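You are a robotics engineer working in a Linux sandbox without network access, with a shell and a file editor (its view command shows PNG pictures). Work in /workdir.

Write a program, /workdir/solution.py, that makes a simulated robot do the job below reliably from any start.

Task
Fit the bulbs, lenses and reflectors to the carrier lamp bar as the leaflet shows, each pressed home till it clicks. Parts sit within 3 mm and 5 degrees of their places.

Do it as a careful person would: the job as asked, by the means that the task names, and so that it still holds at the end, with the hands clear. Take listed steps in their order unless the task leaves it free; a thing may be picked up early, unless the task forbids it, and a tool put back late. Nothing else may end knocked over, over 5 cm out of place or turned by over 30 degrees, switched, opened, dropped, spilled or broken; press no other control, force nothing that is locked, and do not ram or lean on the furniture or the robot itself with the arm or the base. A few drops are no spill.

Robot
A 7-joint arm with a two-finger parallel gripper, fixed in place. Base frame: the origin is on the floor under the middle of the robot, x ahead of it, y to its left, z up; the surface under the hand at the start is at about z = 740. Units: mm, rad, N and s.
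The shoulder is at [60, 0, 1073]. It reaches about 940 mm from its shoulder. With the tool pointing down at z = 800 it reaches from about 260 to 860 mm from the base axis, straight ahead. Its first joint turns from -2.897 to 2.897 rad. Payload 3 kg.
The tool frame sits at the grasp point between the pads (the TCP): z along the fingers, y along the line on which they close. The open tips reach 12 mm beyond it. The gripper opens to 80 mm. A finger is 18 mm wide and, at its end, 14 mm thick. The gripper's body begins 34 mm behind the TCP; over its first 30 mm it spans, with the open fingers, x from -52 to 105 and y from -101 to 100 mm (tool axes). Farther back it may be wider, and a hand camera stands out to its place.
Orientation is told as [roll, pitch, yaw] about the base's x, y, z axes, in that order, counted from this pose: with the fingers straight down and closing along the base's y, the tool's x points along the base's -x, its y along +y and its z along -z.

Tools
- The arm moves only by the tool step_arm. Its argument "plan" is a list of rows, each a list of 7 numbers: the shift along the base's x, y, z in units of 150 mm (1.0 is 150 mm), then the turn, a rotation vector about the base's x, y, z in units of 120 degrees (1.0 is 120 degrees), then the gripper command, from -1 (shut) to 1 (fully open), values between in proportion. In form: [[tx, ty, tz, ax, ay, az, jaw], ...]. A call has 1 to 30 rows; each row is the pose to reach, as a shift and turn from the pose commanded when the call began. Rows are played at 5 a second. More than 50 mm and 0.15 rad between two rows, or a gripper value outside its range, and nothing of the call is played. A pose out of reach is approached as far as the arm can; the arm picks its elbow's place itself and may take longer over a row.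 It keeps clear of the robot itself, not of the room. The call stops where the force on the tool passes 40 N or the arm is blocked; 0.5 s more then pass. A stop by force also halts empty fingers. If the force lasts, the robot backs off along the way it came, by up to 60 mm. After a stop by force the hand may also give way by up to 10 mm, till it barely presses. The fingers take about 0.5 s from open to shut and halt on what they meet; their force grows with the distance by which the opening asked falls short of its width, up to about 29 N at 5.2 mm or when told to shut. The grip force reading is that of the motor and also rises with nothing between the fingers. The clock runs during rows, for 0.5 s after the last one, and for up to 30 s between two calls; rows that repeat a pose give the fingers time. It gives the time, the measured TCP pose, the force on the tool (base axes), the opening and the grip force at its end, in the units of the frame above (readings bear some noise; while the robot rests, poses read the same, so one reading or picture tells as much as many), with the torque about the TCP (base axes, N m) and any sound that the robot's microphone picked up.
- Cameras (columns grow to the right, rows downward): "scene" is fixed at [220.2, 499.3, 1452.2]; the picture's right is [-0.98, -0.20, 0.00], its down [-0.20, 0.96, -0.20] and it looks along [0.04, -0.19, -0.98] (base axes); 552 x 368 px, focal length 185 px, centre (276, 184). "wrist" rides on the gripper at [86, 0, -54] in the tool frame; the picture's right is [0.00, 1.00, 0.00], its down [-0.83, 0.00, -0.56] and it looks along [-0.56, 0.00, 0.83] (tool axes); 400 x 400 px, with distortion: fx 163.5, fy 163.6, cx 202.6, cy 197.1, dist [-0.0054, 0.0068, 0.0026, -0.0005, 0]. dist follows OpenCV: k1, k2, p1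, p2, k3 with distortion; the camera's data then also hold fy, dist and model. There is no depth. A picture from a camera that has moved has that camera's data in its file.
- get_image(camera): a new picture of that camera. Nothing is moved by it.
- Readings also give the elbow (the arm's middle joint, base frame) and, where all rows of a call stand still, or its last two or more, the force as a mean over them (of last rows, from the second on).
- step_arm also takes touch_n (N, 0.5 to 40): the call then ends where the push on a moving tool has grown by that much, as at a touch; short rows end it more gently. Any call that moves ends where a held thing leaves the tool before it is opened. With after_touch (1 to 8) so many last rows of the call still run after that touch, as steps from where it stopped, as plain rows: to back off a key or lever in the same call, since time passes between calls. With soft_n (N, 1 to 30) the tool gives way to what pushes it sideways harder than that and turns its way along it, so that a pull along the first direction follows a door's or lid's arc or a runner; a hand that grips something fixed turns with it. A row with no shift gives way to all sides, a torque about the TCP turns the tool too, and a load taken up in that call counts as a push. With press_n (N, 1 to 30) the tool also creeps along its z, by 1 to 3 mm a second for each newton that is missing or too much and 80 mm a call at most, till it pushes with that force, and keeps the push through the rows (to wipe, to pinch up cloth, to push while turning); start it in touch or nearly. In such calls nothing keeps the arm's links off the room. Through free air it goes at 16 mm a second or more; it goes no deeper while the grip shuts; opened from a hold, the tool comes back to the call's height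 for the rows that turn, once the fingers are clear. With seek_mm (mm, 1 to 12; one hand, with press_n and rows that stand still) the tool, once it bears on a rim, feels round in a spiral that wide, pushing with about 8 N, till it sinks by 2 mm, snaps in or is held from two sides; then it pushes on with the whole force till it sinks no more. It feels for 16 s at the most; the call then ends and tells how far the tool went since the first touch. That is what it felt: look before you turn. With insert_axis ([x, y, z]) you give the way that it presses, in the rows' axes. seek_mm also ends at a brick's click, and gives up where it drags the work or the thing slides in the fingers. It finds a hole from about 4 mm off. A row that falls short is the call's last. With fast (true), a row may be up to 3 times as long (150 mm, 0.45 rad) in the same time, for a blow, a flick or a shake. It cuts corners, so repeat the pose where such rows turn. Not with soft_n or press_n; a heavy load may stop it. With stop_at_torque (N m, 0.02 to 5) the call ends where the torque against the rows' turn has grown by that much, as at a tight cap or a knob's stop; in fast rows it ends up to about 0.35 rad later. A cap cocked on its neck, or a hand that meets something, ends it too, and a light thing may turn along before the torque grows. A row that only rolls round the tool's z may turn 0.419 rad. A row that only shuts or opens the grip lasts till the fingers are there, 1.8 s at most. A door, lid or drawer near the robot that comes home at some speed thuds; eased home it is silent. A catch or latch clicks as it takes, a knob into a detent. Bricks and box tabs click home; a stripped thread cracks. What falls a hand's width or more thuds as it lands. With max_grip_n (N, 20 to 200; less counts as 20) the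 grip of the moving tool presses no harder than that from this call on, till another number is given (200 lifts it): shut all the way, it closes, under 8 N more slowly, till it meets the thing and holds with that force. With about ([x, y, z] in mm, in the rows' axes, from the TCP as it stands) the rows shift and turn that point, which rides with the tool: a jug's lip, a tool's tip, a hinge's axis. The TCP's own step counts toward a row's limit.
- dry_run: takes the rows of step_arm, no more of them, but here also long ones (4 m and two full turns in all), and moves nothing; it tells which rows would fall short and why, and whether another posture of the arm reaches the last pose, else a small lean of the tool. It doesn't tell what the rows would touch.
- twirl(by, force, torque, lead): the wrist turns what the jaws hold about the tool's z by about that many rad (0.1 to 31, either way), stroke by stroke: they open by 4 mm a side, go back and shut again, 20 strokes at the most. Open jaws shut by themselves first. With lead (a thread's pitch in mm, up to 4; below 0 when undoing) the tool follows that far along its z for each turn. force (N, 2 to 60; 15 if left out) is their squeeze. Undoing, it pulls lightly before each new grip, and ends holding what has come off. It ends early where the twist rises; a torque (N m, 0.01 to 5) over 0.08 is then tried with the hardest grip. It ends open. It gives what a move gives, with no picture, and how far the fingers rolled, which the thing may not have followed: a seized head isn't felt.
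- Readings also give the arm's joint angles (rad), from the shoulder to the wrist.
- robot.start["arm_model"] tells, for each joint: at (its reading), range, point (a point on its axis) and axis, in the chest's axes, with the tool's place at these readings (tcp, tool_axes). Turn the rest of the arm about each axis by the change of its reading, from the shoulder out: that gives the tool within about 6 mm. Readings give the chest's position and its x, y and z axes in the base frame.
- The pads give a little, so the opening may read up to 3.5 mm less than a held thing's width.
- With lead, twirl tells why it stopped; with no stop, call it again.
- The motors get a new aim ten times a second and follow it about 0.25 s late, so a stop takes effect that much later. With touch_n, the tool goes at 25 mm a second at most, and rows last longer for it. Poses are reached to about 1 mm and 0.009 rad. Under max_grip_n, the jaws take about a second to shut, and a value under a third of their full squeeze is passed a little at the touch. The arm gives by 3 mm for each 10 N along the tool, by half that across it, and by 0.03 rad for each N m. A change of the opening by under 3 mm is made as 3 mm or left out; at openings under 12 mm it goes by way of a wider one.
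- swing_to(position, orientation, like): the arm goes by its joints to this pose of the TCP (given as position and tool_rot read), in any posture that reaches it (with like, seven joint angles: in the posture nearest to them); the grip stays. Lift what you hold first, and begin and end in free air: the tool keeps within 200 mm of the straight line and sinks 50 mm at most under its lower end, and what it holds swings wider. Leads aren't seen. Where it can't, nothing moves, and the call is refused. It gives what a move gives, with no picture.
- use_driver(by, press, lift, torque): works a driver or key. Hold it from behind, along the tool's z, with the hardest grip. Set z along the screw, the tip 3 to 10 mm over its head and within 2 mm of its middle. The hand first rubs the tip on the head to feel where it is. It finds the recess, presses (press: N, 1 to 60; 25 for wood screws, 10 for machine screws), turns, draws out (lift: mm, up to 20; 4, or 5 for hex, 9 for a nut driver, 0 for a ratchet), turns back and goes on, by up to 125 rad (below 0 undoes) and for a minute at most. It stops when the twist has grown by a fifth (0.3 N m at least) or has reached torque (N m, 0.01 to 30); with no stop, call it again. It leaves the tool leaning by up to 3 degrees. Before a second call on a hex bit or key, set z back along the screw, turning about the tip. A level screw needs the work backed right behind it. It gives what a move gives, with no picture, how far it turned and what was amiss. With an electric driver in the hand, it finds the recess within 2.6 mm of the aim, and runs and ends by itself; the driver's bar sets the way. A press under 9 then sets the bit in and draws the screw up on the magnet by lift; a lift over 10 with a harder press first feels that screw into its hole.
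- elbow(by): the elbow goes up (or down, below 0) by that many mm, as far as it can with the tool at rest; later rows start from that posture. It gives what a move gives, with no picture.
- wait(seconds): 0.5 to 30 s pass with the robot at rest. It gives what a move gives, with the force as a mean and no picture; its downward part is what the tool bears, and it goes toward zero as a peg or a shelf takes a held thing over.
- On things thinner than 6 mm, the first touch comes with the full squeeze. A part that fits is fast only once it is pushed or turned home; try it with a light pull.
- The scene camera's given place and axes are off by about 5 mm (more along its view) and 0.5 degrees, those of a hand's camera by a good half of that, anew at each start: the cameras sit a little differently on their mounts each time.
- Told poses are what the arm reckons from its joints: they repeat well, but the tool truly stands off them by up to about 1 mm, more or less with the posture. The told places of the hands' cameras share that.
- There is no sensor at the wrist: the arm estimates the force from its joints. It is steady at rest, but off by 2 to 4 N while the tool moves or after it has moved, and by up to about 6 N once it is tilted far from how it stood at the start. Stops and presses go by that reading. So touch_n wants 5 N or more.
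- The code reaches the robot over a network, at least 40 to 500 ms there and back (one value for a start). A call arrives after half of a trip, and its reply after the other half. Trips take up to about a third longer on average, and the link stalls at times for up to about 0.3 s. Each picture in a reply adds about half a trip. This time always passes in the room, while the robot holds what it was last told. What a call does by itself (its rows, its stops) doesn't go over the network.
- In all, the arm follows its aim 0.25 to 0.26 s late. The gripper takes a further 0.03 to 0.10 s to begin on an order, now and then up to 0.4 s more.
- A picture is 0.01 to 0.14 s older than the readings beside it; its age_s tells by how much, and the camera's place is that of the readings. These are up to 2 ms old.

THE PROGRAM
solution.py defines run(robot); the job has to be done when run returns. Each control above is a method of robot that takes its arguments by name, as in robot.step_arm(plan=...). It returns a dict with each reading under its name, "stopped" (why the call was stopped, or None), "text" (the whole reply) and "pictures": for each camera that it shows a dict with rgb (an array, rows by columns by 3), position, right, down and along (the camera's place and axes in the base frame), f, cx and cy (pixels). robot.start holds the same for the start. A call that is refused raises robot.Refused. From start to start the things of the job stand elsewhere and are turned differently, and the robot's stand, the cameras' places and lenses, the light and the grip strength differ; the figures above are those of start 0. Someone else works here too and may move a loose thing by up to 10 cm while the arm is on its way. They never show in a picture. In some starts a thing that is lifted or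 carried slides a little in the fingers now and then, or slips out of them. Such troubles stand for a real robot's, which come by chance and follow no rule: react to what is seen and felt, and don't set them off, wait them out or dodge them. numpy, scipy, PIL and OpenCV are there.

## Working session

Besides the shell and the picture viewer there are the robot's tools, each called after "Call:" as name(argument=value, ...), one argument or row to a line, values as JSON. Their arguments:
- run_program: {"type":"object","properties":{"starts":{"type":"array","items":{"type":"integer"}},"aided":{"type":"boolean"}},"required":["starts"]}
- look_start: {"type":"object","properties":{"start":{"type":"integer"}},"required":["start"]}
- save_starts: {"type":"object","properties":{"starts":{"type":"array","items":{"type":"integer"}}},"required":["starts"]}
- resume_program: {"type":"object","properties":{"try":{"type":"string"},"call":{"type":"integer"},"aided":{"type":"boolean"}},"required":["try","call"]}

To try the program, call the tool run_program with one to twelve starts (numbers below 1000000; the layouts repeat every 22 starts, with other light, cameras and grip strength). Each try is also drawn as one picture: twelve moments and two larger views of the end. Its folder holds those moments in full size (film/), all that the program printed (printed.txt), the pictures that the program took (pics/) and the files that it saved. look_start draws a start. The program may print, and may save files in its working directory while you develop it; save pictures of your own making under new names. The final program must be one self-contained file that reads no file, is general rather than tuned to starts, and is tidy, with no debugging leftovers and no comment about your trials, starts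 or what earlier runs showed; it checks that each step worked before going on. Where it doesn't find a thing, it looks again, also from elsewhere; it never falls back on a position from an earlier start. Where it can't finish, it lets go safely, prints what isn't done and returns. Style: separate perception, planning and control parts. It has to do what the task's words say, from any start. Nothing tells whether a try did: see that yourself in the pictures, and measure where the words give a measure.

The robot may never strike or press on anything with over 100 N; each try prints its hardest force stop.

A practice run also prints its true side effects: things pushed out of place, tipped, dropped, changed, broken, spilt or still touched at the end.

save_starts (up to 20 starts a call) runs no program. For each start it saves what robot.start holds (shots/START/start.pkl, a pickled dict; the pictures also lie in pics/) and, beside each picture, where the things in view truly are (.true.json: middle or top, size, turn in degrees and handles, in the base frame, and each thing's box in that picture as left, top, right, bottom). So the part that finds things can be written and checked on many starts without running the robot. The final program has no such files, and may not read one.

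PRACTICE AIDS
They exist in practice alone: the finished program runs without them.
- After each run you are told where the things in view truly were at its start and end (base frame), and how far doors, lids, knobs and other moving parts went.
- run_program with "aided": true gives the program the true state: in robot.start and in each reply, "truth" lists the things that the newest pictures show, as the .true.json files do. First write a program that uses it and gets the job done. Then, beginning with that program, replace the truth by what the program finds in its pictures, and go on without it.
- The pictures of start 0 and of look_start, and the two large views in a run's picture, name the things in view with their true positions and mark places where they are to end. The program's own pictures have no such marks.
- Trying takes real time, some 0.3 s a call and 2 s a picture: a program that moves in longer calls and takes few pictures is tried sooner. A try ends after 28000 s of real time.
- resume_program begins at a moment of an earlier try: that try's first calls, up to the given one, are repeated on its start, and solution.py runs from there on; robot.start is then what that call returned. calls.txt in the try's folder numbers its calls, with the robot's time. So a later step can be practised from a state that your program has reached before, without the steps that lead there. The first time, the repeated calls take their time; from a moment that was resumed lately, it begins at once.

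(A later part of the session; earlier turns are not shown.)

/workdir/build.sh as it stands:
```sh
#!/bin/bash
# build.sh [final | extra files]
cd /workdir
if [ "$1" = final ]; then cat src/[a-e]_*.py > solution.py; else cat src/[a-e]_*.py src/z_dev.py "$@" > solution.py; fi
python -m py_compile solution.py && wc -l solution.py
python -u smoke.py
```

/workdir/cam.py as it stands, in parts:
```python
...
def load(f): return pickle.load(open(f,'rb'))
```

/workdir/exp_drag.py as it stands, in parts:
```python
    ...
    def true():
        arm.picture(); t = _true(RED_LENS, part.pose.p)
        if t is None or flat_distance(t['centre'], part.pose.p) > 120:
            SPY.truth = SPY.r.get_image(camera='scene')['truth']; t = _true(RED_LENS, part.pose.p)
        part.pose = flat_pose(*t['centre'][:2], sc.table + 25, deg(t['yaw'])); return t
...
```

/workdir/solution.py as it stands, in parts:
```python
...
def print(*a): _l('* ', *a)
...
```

```bash
cd /workdir && export OMP_NUM_THREADS=1 OPENBLAS_NUM_THREADS=1 && ./build.sh final && awk 'length>120{print FILENAME": "FNR}' solution.py; md5sum solution.py; cp solution.py solution_v7_final.py; diff solution_v6_final.py solution.py; timeout 550 python t_sim.py 'range(22)' 0.3 2>&1 | cut -c1-110 | tail -24
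```

```text
2161 solution.py
smoke ok: swing_to
932774b2b7232a05b06e4c35518d8878  solution.py
1413c1413
<         for swing, pitch, roll, aside in itertools.product(range(0, 360, 10), PITCHES, (0, -11, 11), (0, -4, 4)):
---
>         for swing, pitch, roll, aside in itertools.product(range(0, 360, 5), PITCHES, (0, -5, 5, -11, 11), (0, -4, 4)):
1418c1418
<             cost = 6 + 3 * abs(np.sin(deg(2 * swing))) + abs(pitch) / 20 + abs(roll) / 8 + abs(aside) / 3
---
>             cost = 6 + 5 * abs(np.sin(deg(2 * swing))) + abs(pitch) / 20 + (roll / 6) ** 2 + abs(aside) / 3
2023c2023
<                              gap=1.2 if cramped else Planner.GAP, patience=6)
---
>                              gap=0.5 if cramped else Planner.GAP, patience=6)
0 v-202 st0.0  mab|| msb| mab| mlb| msb| mal|||| S1 v4 mrl v4||  10s
1 v-266 st0.0 | mlb| msb| mab|| msb| S2 v4 mal v4 mal v4 S1 v4 mal v4||||| mrr|  12s
2 v-292 st0.0  mab| mlb| msb| mab|| msb|||||||  6s
3 v-184 st2.0  mab| mlb| msb|| mlb| msb||| mrr| S1 v4 mal v4 S2 v4 mal v4 mal v4| drag v3||  15s
4 v-202 st0.0  mab| mlb|| mab|| msb|||| S0 v4| S1 v4 mrl v4||  9s
5 v-184 st0.0  mab| mlb|| mab| mlb| msb||| S2 v4 mrr v4 mrr v4| S1 v4 mal v4 mal v4|| mrr|  14s
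6 v-184 st0.0  mab| mlb| msb|| mlb|| S0 v4|| mrr||| S0 v4|  8s
7 v-184 st0.0  mab| mlb| msb| mab| mlb| msb||||| S2 v4 mrl v4 mrl v4| S0 v4|  15s
8 v-184 st0.0  mab| mlb| msb| mab| mlb|| S1 v4 mal v4|| S0 v4||||  10s
9 v-184 st0.0  mab| mlb| msb| mab| mlb| msb||| S0 v4 S2 v4||| mrr v4 mrr v4|  14s
10 v-202 st0.0  mab| mlb| msb| mab| mlb| msb|||| drag v2 S1 v3 mal v4 mal v4|||  16s
11 v-184 st0.0  mab| mlb| msb| mab|| msb| S1 v4 mal v4 S1 v4 mal v4 mal v4||||| mrr|  12s
12 v-202 st0.0  mab| mlb| msb| mab| mlb|| S1 v4 mal v4 mal v4| S0 v4||| mrl||  15s
13 v-202 st0.0  mab| mlb| msb| mab| mlb|| S2 v4 mal v4 mal v4 mal v4 S1 v4 mal v4|||| drag v2 drag v4| mrr|  1
14 v-202 st0.0 | mlb| msb|| mlb||| S1 v4 mrl v4| mrr| mal S1 v4 mal v4|||  12s
15 v-202 st0.0  mab|| msb| mab|| msb|||||||  6s
16 v-202 st0.0  mab| mlb| msb| mab| mlb|| S1 v4 mal v4|| S0 v4||||  9s
17 v-194 st0.0  mab| mlb|| mab| mlb| msb|||||| mrr|  9s
18 v-212 st0.0 | mlb| msb|| mlb| msb| S1 v4 mal v4| mrl| S0 v4||||  10s
19 v-184 st0.0  mab| mlb| msb|| mlb|| S1 v4 mal v4|| S0 v3 mrr||| mrr|  11s
20 v-202 st0.0  mab| mlb| msb| mab| mlb| msb| S1 v4 mal v4||| S1 v4 mal v4|||  12s
21 v-202 st0.0  mab| mlb| msb| mab| mlb| msb||| S0 v4|| S2 v4 mrl v4 mrl v4||  13s
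```

Call:
run_program(
  starts=[177,178,179,180,181,182,183,184,185,186,187,188],
)

```text
start 177: the program ran to its end; ended at 988 s after 559 calls; force stops 0; side effects: none; picture: runs/042_start177/film.png
truly, at the start (base frame, mm): carrier lamp bar middle [398.0, 496.0, 759.0], turned 136.0 degrees; small bulb middle [149.0, 411.0, 747.0], turned -115.0 degrees; large bulb middle [199.0, 322.0, 749.0], turned -106.0 degrees; amber bulb middle [264.0, 488.0, 749.0], turned 155.0 degrees; small bulb middle [433.0, 298.0, 747.0], turned 75.0 degrees; large bulb middle [409.0, 350.0, 749.0], turned -118.0 degrees; amber bulb middle [416.0, 108.0, 749.0], turned -149.0 degrees; round reflector middle [238.0, 844.0, 746.0], turned -47.0 degrees; red lens middle [99.0, 512.0, 765.0], turned -112.0 degrees; amber lens middle [88.0, 673.0, 765.0], turned -121.0 degrees; round reflector middle [614.0, 172.0, 746.0], turned -162.0 degrees; red lens middle [589.0, 38.0, 765.0], turned -127.0 degrees; amber lens middle [772.0, 199.0, 765.0], turned -67.0 degrees; bulb block middle [356.0, 285.0, 747.0], turned -45.0 degrees
truly, at the end (base frame, mm): carrier lamp bar middle [397.0, 495.0, 759.0], turned 137.0 degrees; round reflector middle [328.0, 560.0, 770.0], turned -110.0 degrees; red lens middle [271.0, 614.0, 789.0], turned -43.0 degrees; amber lens middle [212.0, 669.0, 789.0], turned -43.0 degrees; round reflector middle [467.0, 429.0, 770.0], turned -70.0 degrees; red lens middle [524.0, 375.0, 789.0], turned -43.0 degrees; amber lens middle [583.0, 320.0, 789.0], turned -43.0 degrees; leaflet middle [580.0, 637.0, 873.0], turned -58.0 degrees; bulb block middle [214.0, 426.0, 747.0], turned -45.0 degrees; bulb block middle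 [356.0, 285.0, 747.0], turned -45.0 degrees
All parts are fitted and clicked home.

start 178: the program ran to its end; ended at 897 s after 491 calls; force stops 0; side effects: none; picture: runs/042_start178/film.png
truly, at the start (base frame, mm): carrier lamp bar middle [382.0, 533.0, 759.0], turned -48.0 degrees; small bulb middle [253.0, 299.0, 747.0], turned -25.0 degrees; large bulb middle [161.0, 561.0, 749.0], turned 150.0 degrees; amber bulb middle [350.0, 374.0, 749.0], turned -125.0 degrees; small bulb middle [197.0, 334.0, 747.0], turned -31.0 degrees; large bulb middle [575.0, 144.0, 749.0], turned -8.0 degrees; amber bulb middle [323.0, 449.0, 749.0], turned 45.0 degrees; round reflector middle [76.0, 433.0, 746.0], turned 4.0 degrees; red lens middle [-22.0, 614.0, 765.0], turned 56.0 degrees; amber lens middle [29.0, 713.0, 765.0], turned 69.0 degrees; round reflector middle [551.0, -1.0, 746.0], turned -24.0 degrees; red lens middle [529.0, 227.0, 765.0], turned 128.0 degrees; amber lens middle [657.0, 218.0, 765.0], turned -132.0 degrees; bulb block middle [214.0, 426.0, 747.0], turned -45.0 degrees
truly, at the end (base frame, mm): carrier lamp bar middle [383.0, 532.0, 759.0], turned -48.0 degrees; round reflector middle [319.0, 604.0, 770.0], turned 46.0 degrees; red lens middle [267.0, 662.0, 789.0], turned 132.0 degrees; amber lens middle [213.0, 723.0, 789.0], turned 132.0 degrees; round reflector middle [446.0, 461.0, 770.0], turned 108.0 degrees; red lens middle [498.0, 403.0, 789.0], turned 132.0 degrees; amber lens middle [552.0, 342.0, 789.0], turned -48.0 degrees; leaflet middle [588.0, 629.0, 873.0], turned -52.0 degrees; bulb block middle [214.0, 426.0, 747.0], turned -45.0 degrees; bulb block middle [356.0, 285.0, 747.0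], turned -45.0 degrees
All parts are fitted and clicked home.

start 179: the program ran to its end; ended at 959 s after 601 calls; force stops 0; side effects: none; picture: runs/042_start179/film.png
truly, at the start (base frame, mm): carrier lamp bar middle [558.0, 483.0, 759.0], turned -44.0 degrees; small bulb middle [438.0, 735.0, 747.0], turned 71.0 degrees; large bulb middle [497.0, 260.0, 749.0], turned -81.0 degrees; amber bulb middle [294.0, 638.0, 749.0], turned -147.0 degrees; small bulb middle [561.0, 346.0, 747.0], turned 27.0 degrees; large bulb middle [657.0, 256.0, 749.0], turned -64.0 degrees; amber bulb middle [698.0, 148.0, 749.0], turned -137.0 degrees; round reflector middle [348.0, 814.0, 746.0], turned 15.0 degrees; red lens middle [266.0, 546.0, 765.0], turned 159.0 degrees; amber lens middle [207.0, 697.0, 765.0], turned 105.0 degrees; round reflector middle [599.0, 177.0, 746.0], turned -180.0 degrees; red lens middle [822.0, 379.0, 765.0], turned 134.0 degrees; amber lens middle [814.0, 231.0, 765.0], turned -100.0 degrees; bulb block middle [532.0, 320.0, 747.0], turned -45.0 degrees; bulb block middle [391.0, 462.0, 747.0], turned -45.0 degrees
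truly, at the end (base frame, mm): carrier lamp bar middle [559.0, 483.0, 759.0], turned -44.0 degrees; round reflector middle [490.0, 550.0, 770.0], turned -95.0 degrees; red lens middle [434.0, 605.0, 789.0], turned 136.0 degrees; amber lens middle [376.0, 662.0, 789.0], turned 136.0 degrees; round reflector middle [627.0, 416.0, 770.0], turned -59.0 degrees; red lens middle [683.0, 362.0, 789.0], turned 135.0 degrees; amber lens middle [741.0, 305.0, 789.0], turned -44.0 degrees; bulb block middle [532.0, 320.0, 747.0], turned -45.0 degrees; bulb block middle [391.0, 462.0, 747.0], turned -45.0 degrees; leaflet middle [720.0, 701.0, 873.0], turned -49.0 degrees
left amber lens: the amber lens is not where it was
All parts are fitted and clicked home.

start 180: the program ran to its end; ended at 908 s after 504 calls; force stops 0; side effects: none; picture: runs/042_start180/film.png
truly, at the start (base frame, mm): carrier lamp bar middle [561.0, 336.0, 759.0], turned -45.0 degrees; small bulb middle [157.0, 591.0, 747.0], turned -47.0 degrees; large bulb middle [377.0, 415.0, 749.0], turned -77.0 degrees; amber bulb middle [661.0, 111.0, 749.0], turned -109.0 degrees; small bulb middle [815.0, 94.0, 747.0], turned 14.0 degrees; large bulb middle [384.0, 217.0, 749.0], turned -138.0 degrees; amber bulb middle [617.0, 392.0, 749.0], turned -72.0 degrees; round reflector middle [470.0, 612.0, 746.0], turned 93.0 degrees; red lens middle [254.0, 416.0, 765.0], turned 20.0 degrees; amber lens middle [182.0, 485.0, 765.0], turned 142.0 degrees; round reflector middle [854.0, 35.0, 746.0], turned 79.0 degrees; red lens middle [736.0, -22.0, 765.0], turned -127.0 degrees; amber lens middle [649.0, 17.0, 765.0], turned -6.0 degrees; bulb block middle [532.0, 179.0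, 747.0], turned -45.0 degrees; bulb block middle [391.0, 320.0, 747.0], turned -45.0 degrees
truly, at the end (base frame, mm): carrier lamp bar middle [561.0, 336.0, 759.0], turned -45.0 degrees; round reflector middle [493.0, 404.0, 770.0], turned 32.0 degrees; red lens middle [438.0, 459.0, 789.0], turned -45.0 degrees; amber lens middle [381.0, 517.0, 789.0], turned 135.0 degrees; round reflector middle [629.0, 268.0, 770.0], turned 110.0 degrees; red lens middle [684.0, 213.0, 789.0], turned -45.0 degrees; amber lens middle [741.0, 156.0, 789.0], turned -45.0 degrees; leaflet middle [754.0, 471.0, 873.0], turned -40.0 degrees; bulb block middle [532.0, 179.0, 747.0], turned -45.0 degrees; bulb block middle [391.0, 320.0, 747.0], turned -45.0 degrees
All parts are fitted and clicked home.

start 181: the program ran to its end; ended at 978 s after 559 calls; force stops 0; side effects: none; picture: runs/042_start181/film.png
truly, at the start (base frame, mm): carrier lamp bar middle [534.0, 333.0, 759.0], turned -46.0 degrees; small bulb middle [382.0, 206.0, 747.0], turned -146.0 degrees; large bulb middle [307.0, 317.0, 749.0], turned -121.0 degrees; amber bulb middle [578.0, 482.0, 749.0], turned -120.0 degrees; small bulb middle [750.0, 223.0, 747.0], turned -19.0 degrees; large bulb middle [616.0, 399.0, 749.0], turned -46.0 degrees; amber bulb middle [526.0, 130.0, 749.0], turned 36.0 degrees; round reflector middle [435.0, 612.0, 746.0], turned 166.0 degrees; red lens middle [163.0, 576.0, 765.0], turned -4.0 degrees; amber lens middle [508.0, 524.0, 765.0], turned -64.0 degrees; round reflector middle [897.0, 239.0, 746.0], turned -29.0 degrees; red lens middle [678.0, -5.0, 765.0], turned -146.0 degrees; amber lens middle [783.0, 36.0, 765.0], turned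 59.0 degrees; bulb block middle [391.0, 320.0, 747.0], turned -45.0 degrees
truly, at the end (base frame, mm): carrier lamp bar middle [534.0, 333.0, 759.0], turned -46.0 degrees; round reflector middle [467.0, 402.0, 770.0], turned 105.0 degrees; red lens middle [413.0, 458.0, 789.0], turned -46.0 degrees; amber lens middle [356.0, 516.0, 789.0], turned -46.0 degrees; round reflector middle [601.0, 264.0, 770.0], turned -71.0 degrees; red lens middle [655.0, 208.0, 789.0], turned -46.0 degrees; amber lens middle [712.0, 150.0, 789.0], turned 134.0 degrees; leaflet middle [744.0, 533.0, 873.0], turned -48.0 degrees; bulb block middle [391.0, 320.0, 747.0], turned -45.0 degrees; bulb block middle [482.0, 151.0, 747.0], turned -64.0 degrees
All parts are fitted and clicked home.

start 182: the program ran to its end; ended at 856 s after 551 calls; force stops 0; side effects: none; picture: runs/042_start182/film.png
truly, at the start (base frame, mm): carrier lamp bar middle [481.0, 542.0, 759.0], turned -43.0 degrees; small bulb middle [325.0, 435.0, 747.0], turned 84.0 degrees; large bulb middle [637.0, 545.0, 749.0], turned -20.0 degrees; amber bulb middle [439.0, 313.0, 749.0], turned -132.0 degrees; small bulb middle [502.0, 640.0, 747.0], turned -85.0 degrees; large bulb middle [730.0, 283.0, 749.0], turned -117.0 degrees; amber bulb middle [413.0, 369.0, 749.0], turned -109.0 degrees; round reflector middle [166.0, 798.0, 746.0], turned 44.0 degrees; red lens middle [251.0, 601.0, 765.0], turned 68.0 degrees; amber lens middle [122.0, 667.0, 765.0], turned 44.0 degrees; round reflector middle [789.0, 387.0, 746.0], turned 55.0 degrees; red lens middle [594.0, 194.0, 765.0], turned 37.0 degrees; amber lens middle [764.0, 145.0, 765.0], turned 84.0 degrees; bulb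 block middle [356.0, 497.0, 747.0], turned -45.0 degrees; bulb block middle [497.0, 356.0, 747.0], turned -45.0 degrees
truly, at the end (base frame, mm): carrier lamp bar middle [481.0, 542.0, 759.0], turned -43.0 degrees; round reflector middle [411.0, 607.0, 770.0], turned 151.0 degrees; red lens middle [354.0, 660.0, 789.0], turned 137.0 degrees; amber lens middle [294.0, 715.0, 789.0], turned 137.0 degrees; round reflector middle [551.0, 476.0, 770.0], turned -86.0 degrees; red lens middle [608.0, 423.0, 789.0], turned 137.0 degrees; amber lens middle [668.0, 368.0, 789.0], turned 137.0 degrees; bulb block middle [356.0, 497.0, 747.0], turned -45.0 degrees; bulb block middle [497.0, 356.0, 747.0], turned -45.0 degrees; leaflet middle [748.0, 651.0, 873.0], turned -47.0 degrees
All parts are fitted and clicked home.

start 183: the program ran to its end; ended at 1135 s after 665 calls; force stops 0; side effects: none; picture: runs/042_start183/film.png
truly, at the start (base frame, mm): carrier lamp bar middle [377.0, 448.0, 759.0], turned -45.0 degrees; small bulb middle [431.0, 538.0, 747.0], turned -86.0 degrees; large bulb middle [332.0, 385.0, 750.0], turned -43.0 degrees; amber bulb middle [147.0, 393.0, 749.0], turned -87.0 degrees; small bulb middle [367.0, 362.0, 747.0], turned 122.0 degrees; large bulb middle [479.0, 482.0, 749.0], turned 95.0 degrees; amber bulb middle [319.0, 240.0, 749.0], turned 109.0 degrees; round reflector middle [163.0, 786.0, 746.0], turned 119.0 degrees; red lens middle [18.0, 594.0, 765.0], turned 108.0 degrees; amber lens middle [-14.0, 772.0, 765.0], turned 64.0 degrees; round reflector middle [685.0, 245.0, 746.0], turned 53.0 degrees; red lens middle [427.0, 157.0, 765.0], turned -104.0 degrees; amber lens middle [673.0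, 131.0, 765.0], turned 133.0 degrees; bulb block middle [356.0, 285.0, 747.0], turned -45.0 degrees; bulb block middle [214.0, 426.0, 747.0], turned -45.0 degrees; leaflet middle [593.0, 599.0, 873.0], turned -37.0 degrees
truly, at the end (base frame, mm): carrier lamp bar middle [378.0, 448.0, 759.0], turned -45.0 degrees; round reflector middle [310.0, 515.0, 770.0], turned 74.0 degrees; red lens middle [254.0, 571.0, 789.0], turned 135.0 degrees; amber lens middle [197.0, 628.0, 789.0], turned 135.0 degrees; round reflector middle [445.0, 380.0, 770.0], turned 158.0 degrees; red lens middle [501.0, 325.0, 789.0], turned -45.0 degrees; amber lens middle [558.0, 268.0, 789.0], turned 135.0 degrees; leaflet middle [593.0, 599.0, 873.0], turned -37.0 degrees; bulb block middle [356.0, 285.0, 747.0], turned -45.0 degrees; bulb block middle [214.0, 426.0, 747.0], turned -45.0 degrees
right red lens: the red lens has slipped out of the fingers
All parts are fitted and clicked home.

start 184: the program ran to its end; ended at 800 s after 520 calls; force stops 0; side effects: none; picture: runs/042_start184/film.png
truly, at the start (base frame, mm): carrier lamp bar middle [473.0, 335.0, 759.0], turned -44.0 degrees; small bulb middle [490.0, 429.0, 747.0], turned -126.0 degrees; large bulb middle [568.0, 363.0, 749.0], turned -106.0 degrees; amber bulb middle [436.0, 489.0, 749.0], turned -64.0 degrees; small bulb middle [339.0, 205.0, 747.0], turned 150.0 degrees; large bulb middle [679.0, 313.0, 749.0], turned -33.0 degrees; amber bulb middle [750.0, 293.0, 749.0], turned -99.0 degrees; round reflector middle [303.0, 670.0, 746.0], turned 12.0 degrees; red lens middle [138.0, 465.0, 765.0], turned 49.0 degrees; amber lens middle [166.0, 789.0, 765.0], turned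 175.0 degrees; round reflector middle [594.0, 30.0, 746.0], turned 121.0 degrees; red lens middle [491.0, 84.0, 765.0], turned -22.0 degrees; amber lens middle [783.0, 104.0, 765.0], turned -111.0 degrees; bulb block middle [285.0, 356.0, 747.0], turned -45.0 degrees; bulb block middle [426.0, 214.0, 747.0], turned -45.0 degrees; leaflet middle [604.0, 584.0, 873.0], turned -50.0 degrees
truly, at the end (base frame, mm): carrier lamp bar middle [473.0, 335.0, 759.0], turned -44.0 degrees; round reflector middle [404.0, 402.0, 770.0], turned 13.0 degrees; red lens middle [348.0, 456.0, 789.0], turned 136.0 degrees; amber lens middle [290.0, 512.0, 789.0], turned 136.0 degrees; round reflector middle [542.0, 268.0, 770.0], turned 78.0 degrees; red lens middle [599.0, 214.0, 789.0], turned -44.0 degrees; amber lens middle [657.0, 158.0, 789.0], turned -44.0 degrees; leaflet middle [604.0, 584.0, 873.0], turned -50.0 degrees; bulb block middle [426.0, 214.0, 747.0], turned -45.0 degrees; bulb block middle [285.0, 356.0, 747.0], turned -45.0 degrees
All parts are fitted and clicked home.

start 185: the program ran to its end; ended at 923 s after 552 calls; force stops 0; side effects: none; picture: runs/042_start185/film.png
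truly, at the start (base frame, mm): carrier lamp bar middle [518.0, 377.0, 759.0], turned -45.0 degrees; small bulb middle [465.0, 326.0, 747.0], turned 95.0 degrees; large bulb middle [575.0, 459.0, 749.0], turned 157.0 degrees; amber bulb middle [499.0, 542.0, 749.0], turned -159.0 degrees; large bulb middle [438.0, 179.0, 749.0], turned -153.0 degrees; amber bulb middle [757.0, 256.0, 749.0], turned -68.0 degrees; round reflector middle [154.0, 647.0, 746.0], turned 59.0 degrees; red lens middle [257.0, 456.0, 765.0], turned -97.0 degrees; amber lens middle [353.0, 739.0, 765.0], turned -139.0 degrees; round reflector middle [670.0, 364.0, 746.0], turned 60.0 degrees; red lens middle [608.0, 108.0, 765.0], turned -64.0 degrees; amber lens middle [853.0, 72.0, 765.0], turned 168.0 degrees; bulb block middle [356.0, 356.0, 747.0], turned -45.0 degrees; bulb block middle [497.0, 214.0, 747.0], turned -45.0 degrees
truly, at the end (base frame, mm): carrier lamp bar middle [520.0, 379.0, 759.0], turned -45.0 degrees; round reflector middle [452.0, 447.0, 770.0], turned 119.0 degrees; red lens middle [398.0, 503.0, 789.0], turned -45.0 degrees; amber lens middle [341.0, 561.0, 789.0], turned 134.0 degrees; round reflector middle [587.0, 311.0, 770.0], turned -16.0 degrees; red lens middle [642.0, 255.0, 789.0], turned -46.0 degrees; amber lens middle [698.0, 197.0, 789.0], turned 135.0 degrees; leaflet middle [632.0, 619.0, 873.0], turned -44.0 degrees; bulb block middle [497.0, 214.0, 747.0], turned -45.0 degrees; bulb block middle [356.0, 356.0, 747.0], turned -45.0 degrees
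left large bulb: the large bulb is not between the fingers
All parts are fitted and clicked home.

start 186: the program ran to its end; ended at 1259 s after 634 calls; force stops 0; side effects: none; picture: runs/042_start186/film.png
truly, at the start (base frame, mm): carrier lamp bar middle [683.0, -100.0, 759.0], turned -90.0 degrees; small bulb middle [766.0, 192.0, 747.0], turned -115.0 degrees; large bulb middle [491.0, -108.0, 749.0], turned 117.0 degrees; amber bulb middle [605.0, -5.0, 749.0], turned 91.0 degrees; small bulb middle [753.0, -135.0, 747.0], turned 34.0 degrees; large bulb middle [770.0, 22.0, 749.0], turned -168.0 degrees; amber bulb middle [801.0, -300.0, 749.0], turned -91.0 degrees; round reflector middle [485.0, 30.0, 746.0], turned -148.0 degrees; red lens middle [529.0, 224.0, 765.0], turned -87.0 degrees; amber lens middle [701.0, 303.0, 765.0], turned 53.0 degrees; round reflector middle [644.0, -457.0, 746.0], turned -95.0 degrees; red lens middle [475.0, -201.0, 765.0], turned -76.0 degrees; amber lens middle [888.0, -307.0, 765.0], turned -19.0 degrees; bulb block middle [553.0, 0.0, 747.0], turned -90.0 degrees; bulb block middle [553.0, -200.0, 747.0], turned -90.0 degrees
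truly, at the end (base frame, mm): carrier lamp bar middle [683.0, -100.0, 759.0], turned -90.0 degrees; round reflector middle [683.0, -4.0, 770.0], turned -58.0 degrees; red lens middle [683.0, 74.0, 789.0], turned -90.0 degrees; amber lens middle [683.0, 155.0, 789.0], turned 90.0 degrees; round reflector middle [683.0, -196.0, 770.0], turned -35.0 degrees; red lens middle [683.0, -274.0, 789.0], turned -90.0 degrees; amber lens middle [683.0, -355.0, 789.0], turned 90.0 degrees; leaflet middle [904.0, -11.0, 873.0], turned -90.0 degrees; bulb block middle [553.0, 0.0, 747.0], turned -90.0 degrees; bulb block middle [553.0, -200.0, 747.0], turned -90.0 degrees
left large bulb: the large bulb is not where it was
All parts are fitted and clicked home.

start 187: the program ran to its end; ended at 879 s after 545 calls; force stops 0; side effects: none; picture: runs/042_start187/film.png
truly, at the start (base frame, mm): carrier lamp bar middle [595.0, 275.0, 759.0], turned -48.0 degrees; small bulb middle [247.0, 573.0, 747.0], turned -77.0 degrees; large bulb middle [567.0, 48.0, 749.0], turned -146.0 degrees; amber bulb middle [688.0, 335.0, 749.0], turned 31.0 degrees; small bulb middle [618.0, 430.0, 747.0], turned 169.0 degrees; large bulb middle [410.0, 193.0, 749.0], turned -41.0 degrees; amber bulb middle [473.0, 135.0, 749.0], turned 115.0 degrees; round reflector middle [396.0, 647.0, 746.0], turned 155.0 degrees; red lens middle [272.0, 402.0, 765.0], turned -142.0 degrees; amber lens middle [371.0, 530.0, 765.0], turned 130.0 degrees; round reflector middle [929.0, 71.0, 746.0], turned 105.0 degrees; red lens middle [812.0, -69.0, 765.0], turned -4.0 degrees; amber lens middle [809.0, 225.0, 765.0], turned 143.0 degrees; bulb block middle [426.0, 285.0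, 747.0], turned -45.0 degrees; bulb block middle [568.0, 144.0, 747.0], turned -45.0 degrees
truly, at the end (base frame, mm): carrier lamp bar middle [594.0, 274.0, 759.0], turned -48.0 degrees; round reflector middle [529.0, 345.0, 770.0], turned 151.0 degrees; red lens middle [476.0, 402.0, 789.0], turned 132.0 degrees; amber lens middle [422.0, 462.0, 789.0], turned 132.0 degrees; round reflector middle [658.0, 203.0, 770.0], turned 73.0 degrees; red lens middle [711.0, 145.0, 789.0], turned -48.0 degrees; amber lens middle [766.0, 86.0, 789.0], turned -48.0 degrees; bulb block middle [568.0, 144.0, 747.0], turned -45.0 degrees; leaflet middle [815.0, 472.0, 873.0], turned -53.0 degrees; bulb block middle [426.0, 285.0, 747.0], turned -45.0 degrees
right amber lens: the amber lens has slipped out of the fingers
All parts are fitted and clicked home.

start 188: the program ran to its end; ended at 950 s after 565 calls; force stops 0; side effects: none; picture: runs/042_start188/film.png
truly, at the start (base frame, mm): carrier lamp bar middle [554.0, 412.0, 759.0], turned -45.0 degrees; small bulb middle [434.0, 666.0, 747.0], turned -116.0 degrees; large bulb middle [616.0, 69.0, 749.0], turned -57.0 degrees; amber bulb middle [534.0, 588.0, 749.0], turned -165.0 degrees; small bulb middle [463.0, 209.0, 747.0], turned -27.0 degrees; large bulb middle [790.0, 452.0, 749.0], turned 75.0 degrees; amber bulb middle [407.0, 279.0, 749.0], turned 23.0 degrees; round reflector middle [200.0, 455.0, 746.0], turned 63.0 degrees; red lens middle [258.0, 550.0, 765.0], turned 30.0 degrees; amber lens middle [246.0, 715.0, 765.0], turned -113.0 degrees; round reflector middle [718.0, 65.0, 746.0], turned -36.0 degrees; red lens middle [902.0, 177.0, 765.0], turned 29.0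 degrees; amber lens middle [663.0, 157.0, 765.0], turned -37.0 degrees; bulb block middle [391.0, 391.0, 747.0], turned -45.0 degrees
truly, at the end (base frame, mm): carrier lamp bar middle [554.0, 412.0, 759.0], turned -45.0 degrees; round reflector middle [486.0, 480.0, 770.0], turned 122.0 degrees; red lens middle [431.0, 535.0, 789.0], turned -45.0 degrees; amber lens middle [373.0, 593.0, 789.0], turned -45.0 degrees; round reflector middle [621.0, 345.0, 770.0], turned -80.0 degrees; red lens middle [677.0, 289.0, 789.0], turned 135.0 degrees; amber lens middle [734.0, 232.0, 789.0], turned -45.0 degrees; leaflet middle [652.0, 668.0, 873.0], turned -44.0 degrees; bulb block middle [391.0, 391.0, 747.0], turned -45.0 degrees; bulb block middle [532.0, 250.0, 747.0], turned -45.0 degrees
All parts are fitted and clicked home.
```

```bash
cd /workdir; md5sum solution.py runs/042_start181/solution.py; ls runs/042_start181/film; python - <<'E'
import json,glob
for s in (5,27):
    for f in glob.glob(f'/workdir/shots/{s}/pics/*.true.json'):
        d=json.load(open(f)); T=d if isinstance(d,list) else d.get('things',d)
        print(s,f[-20:],[(t.get('centre') or t.get('middle'),t.get('yaw')) for t in T if 'block' in t['name']])
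import numpy as np
E_={177:[(397,495),(328,560),(271,614),(212,669),(467,429),(524,375),(583,320)],178:[(383,532),(319,604),(267,662),(213,723),(446,461),(498,403),(552,342)],179:[(559,483),(490,550),(434,605),(376,662),(627,416),(683,362),(741,305)],180:[(561,336),(493,404),(438,459),(381,517),(629,268),(684,213),(741,156)],181:[(534,333),(467,402),(413,458),(356,516),(601,264),(655,208),(712,150)],182:[(481,542),(411,607),(354,660),(294,715),(551,476),(608,423),(668,368)],183:[(378,448),(310,515),(254,571),(197,628),(445,380),(501,325),(558,268)],184:[(473,335),(404,402),(348,456),(290,512),(542,268),(599,214),(657,158)],185:[(520,379),(452,447),(398,503),(341,561),(587,311),(642,255),(698,197)],186:[(683,-100),(683,-4),(683,74),(683,155),(683,-196),(683,-274),(683,-355)],187:[(594,274),(529,345),(476,402),(422,462),(658,203),(711,145),(766,86)],188:[(554,412),(486,480),(431,535),(373,593),(621,345),(677,289),(734,232)]}
for s,P in E_.items():
    P=np.array(P,float); u=P[6]-P[3]; u/=np.linalg.norm(u); print(s,round(np.linalg.norm(P[1:]-P[0]-np.outer([-96,-174,-255,96,174,255],u),axis=1).max(),1),end='; ')
E
```

```text
932774b2b7232a05b06e4c35518d8878  solution.py
932774b2b7232a05b06e4c35518d8878  runs/042_start181/solution.py
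00_0s.png
01_40s.png
02_81s.png
03_121s.png
04_173s.png
05_241s.png
06_305s.png
07_422s.png
08_580s.png
09_717s.png
10_838s.png
11_978s.png
5 /000_wrist.true.json [([482.0, 151.0, 747.0], -64.0), ([391.0, 320.0, 747.0], -45.0)]
5 /000_scene.true.json [([482.0, 151.0, 747.0], -64.0), ([391.0, 320.0, 747.0], -45.0)]
27 /000_wrist.true.json [([391.0, 320.0, 747.0], -45.0), ([482.0, 151.0, 747.0], -64.0)]
27 /000_scene.true.json [([391.0, 320.0, 747.0], -45.0), ([482.0, 151.0, 747.0], -64.0)]
177 1.2; 178 1.2; 179 1.0; 180 0.6; 181 0.4; 182 0.9; 183 1.0; 184 0.8; 185 0.9; 186 0.0; 187 0.8; 188 1.2; 
```

View /workdir/runs/042_start181/film.png

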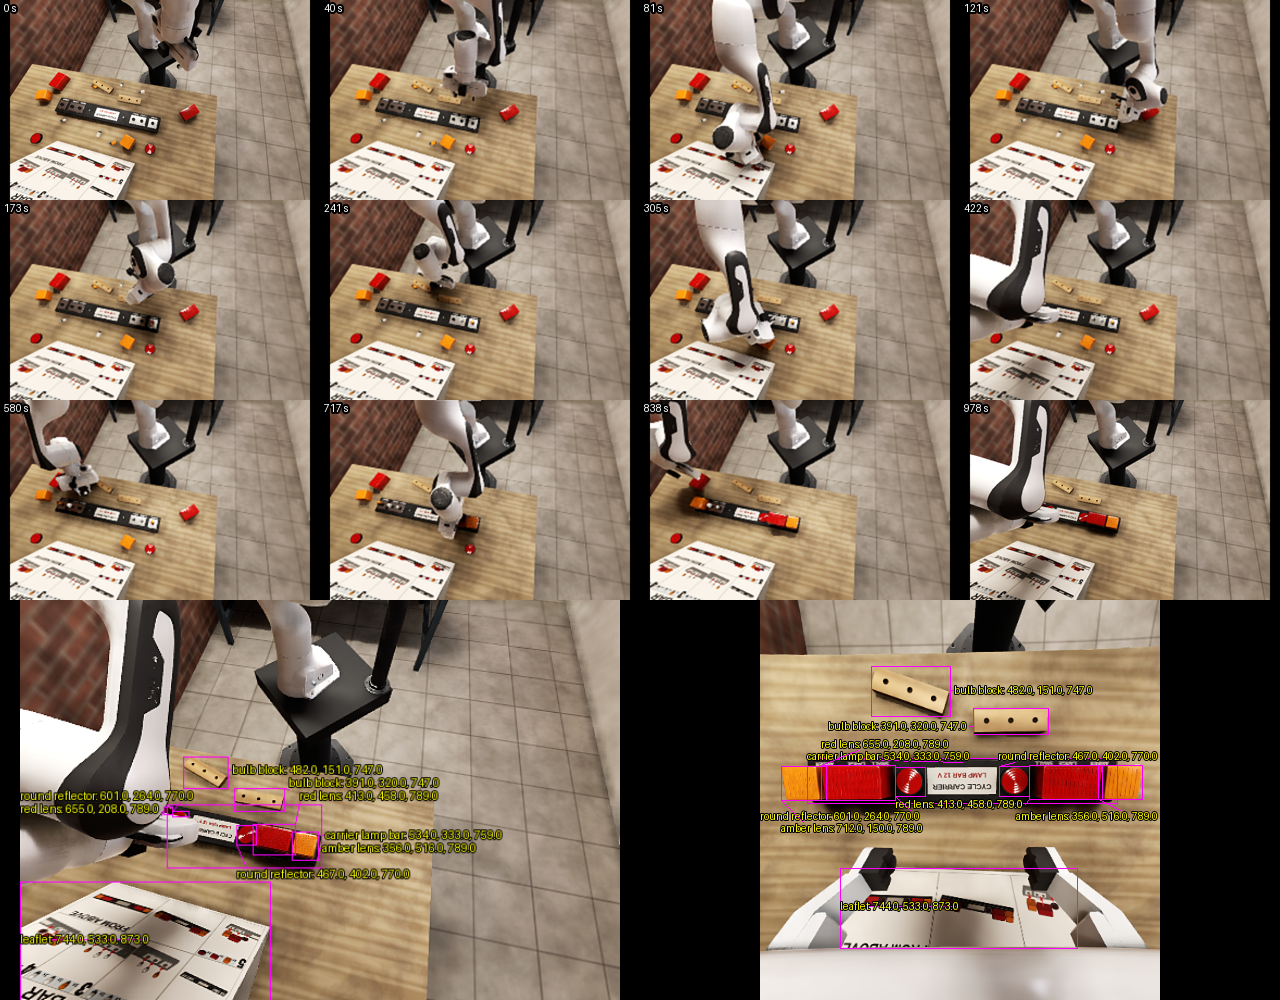

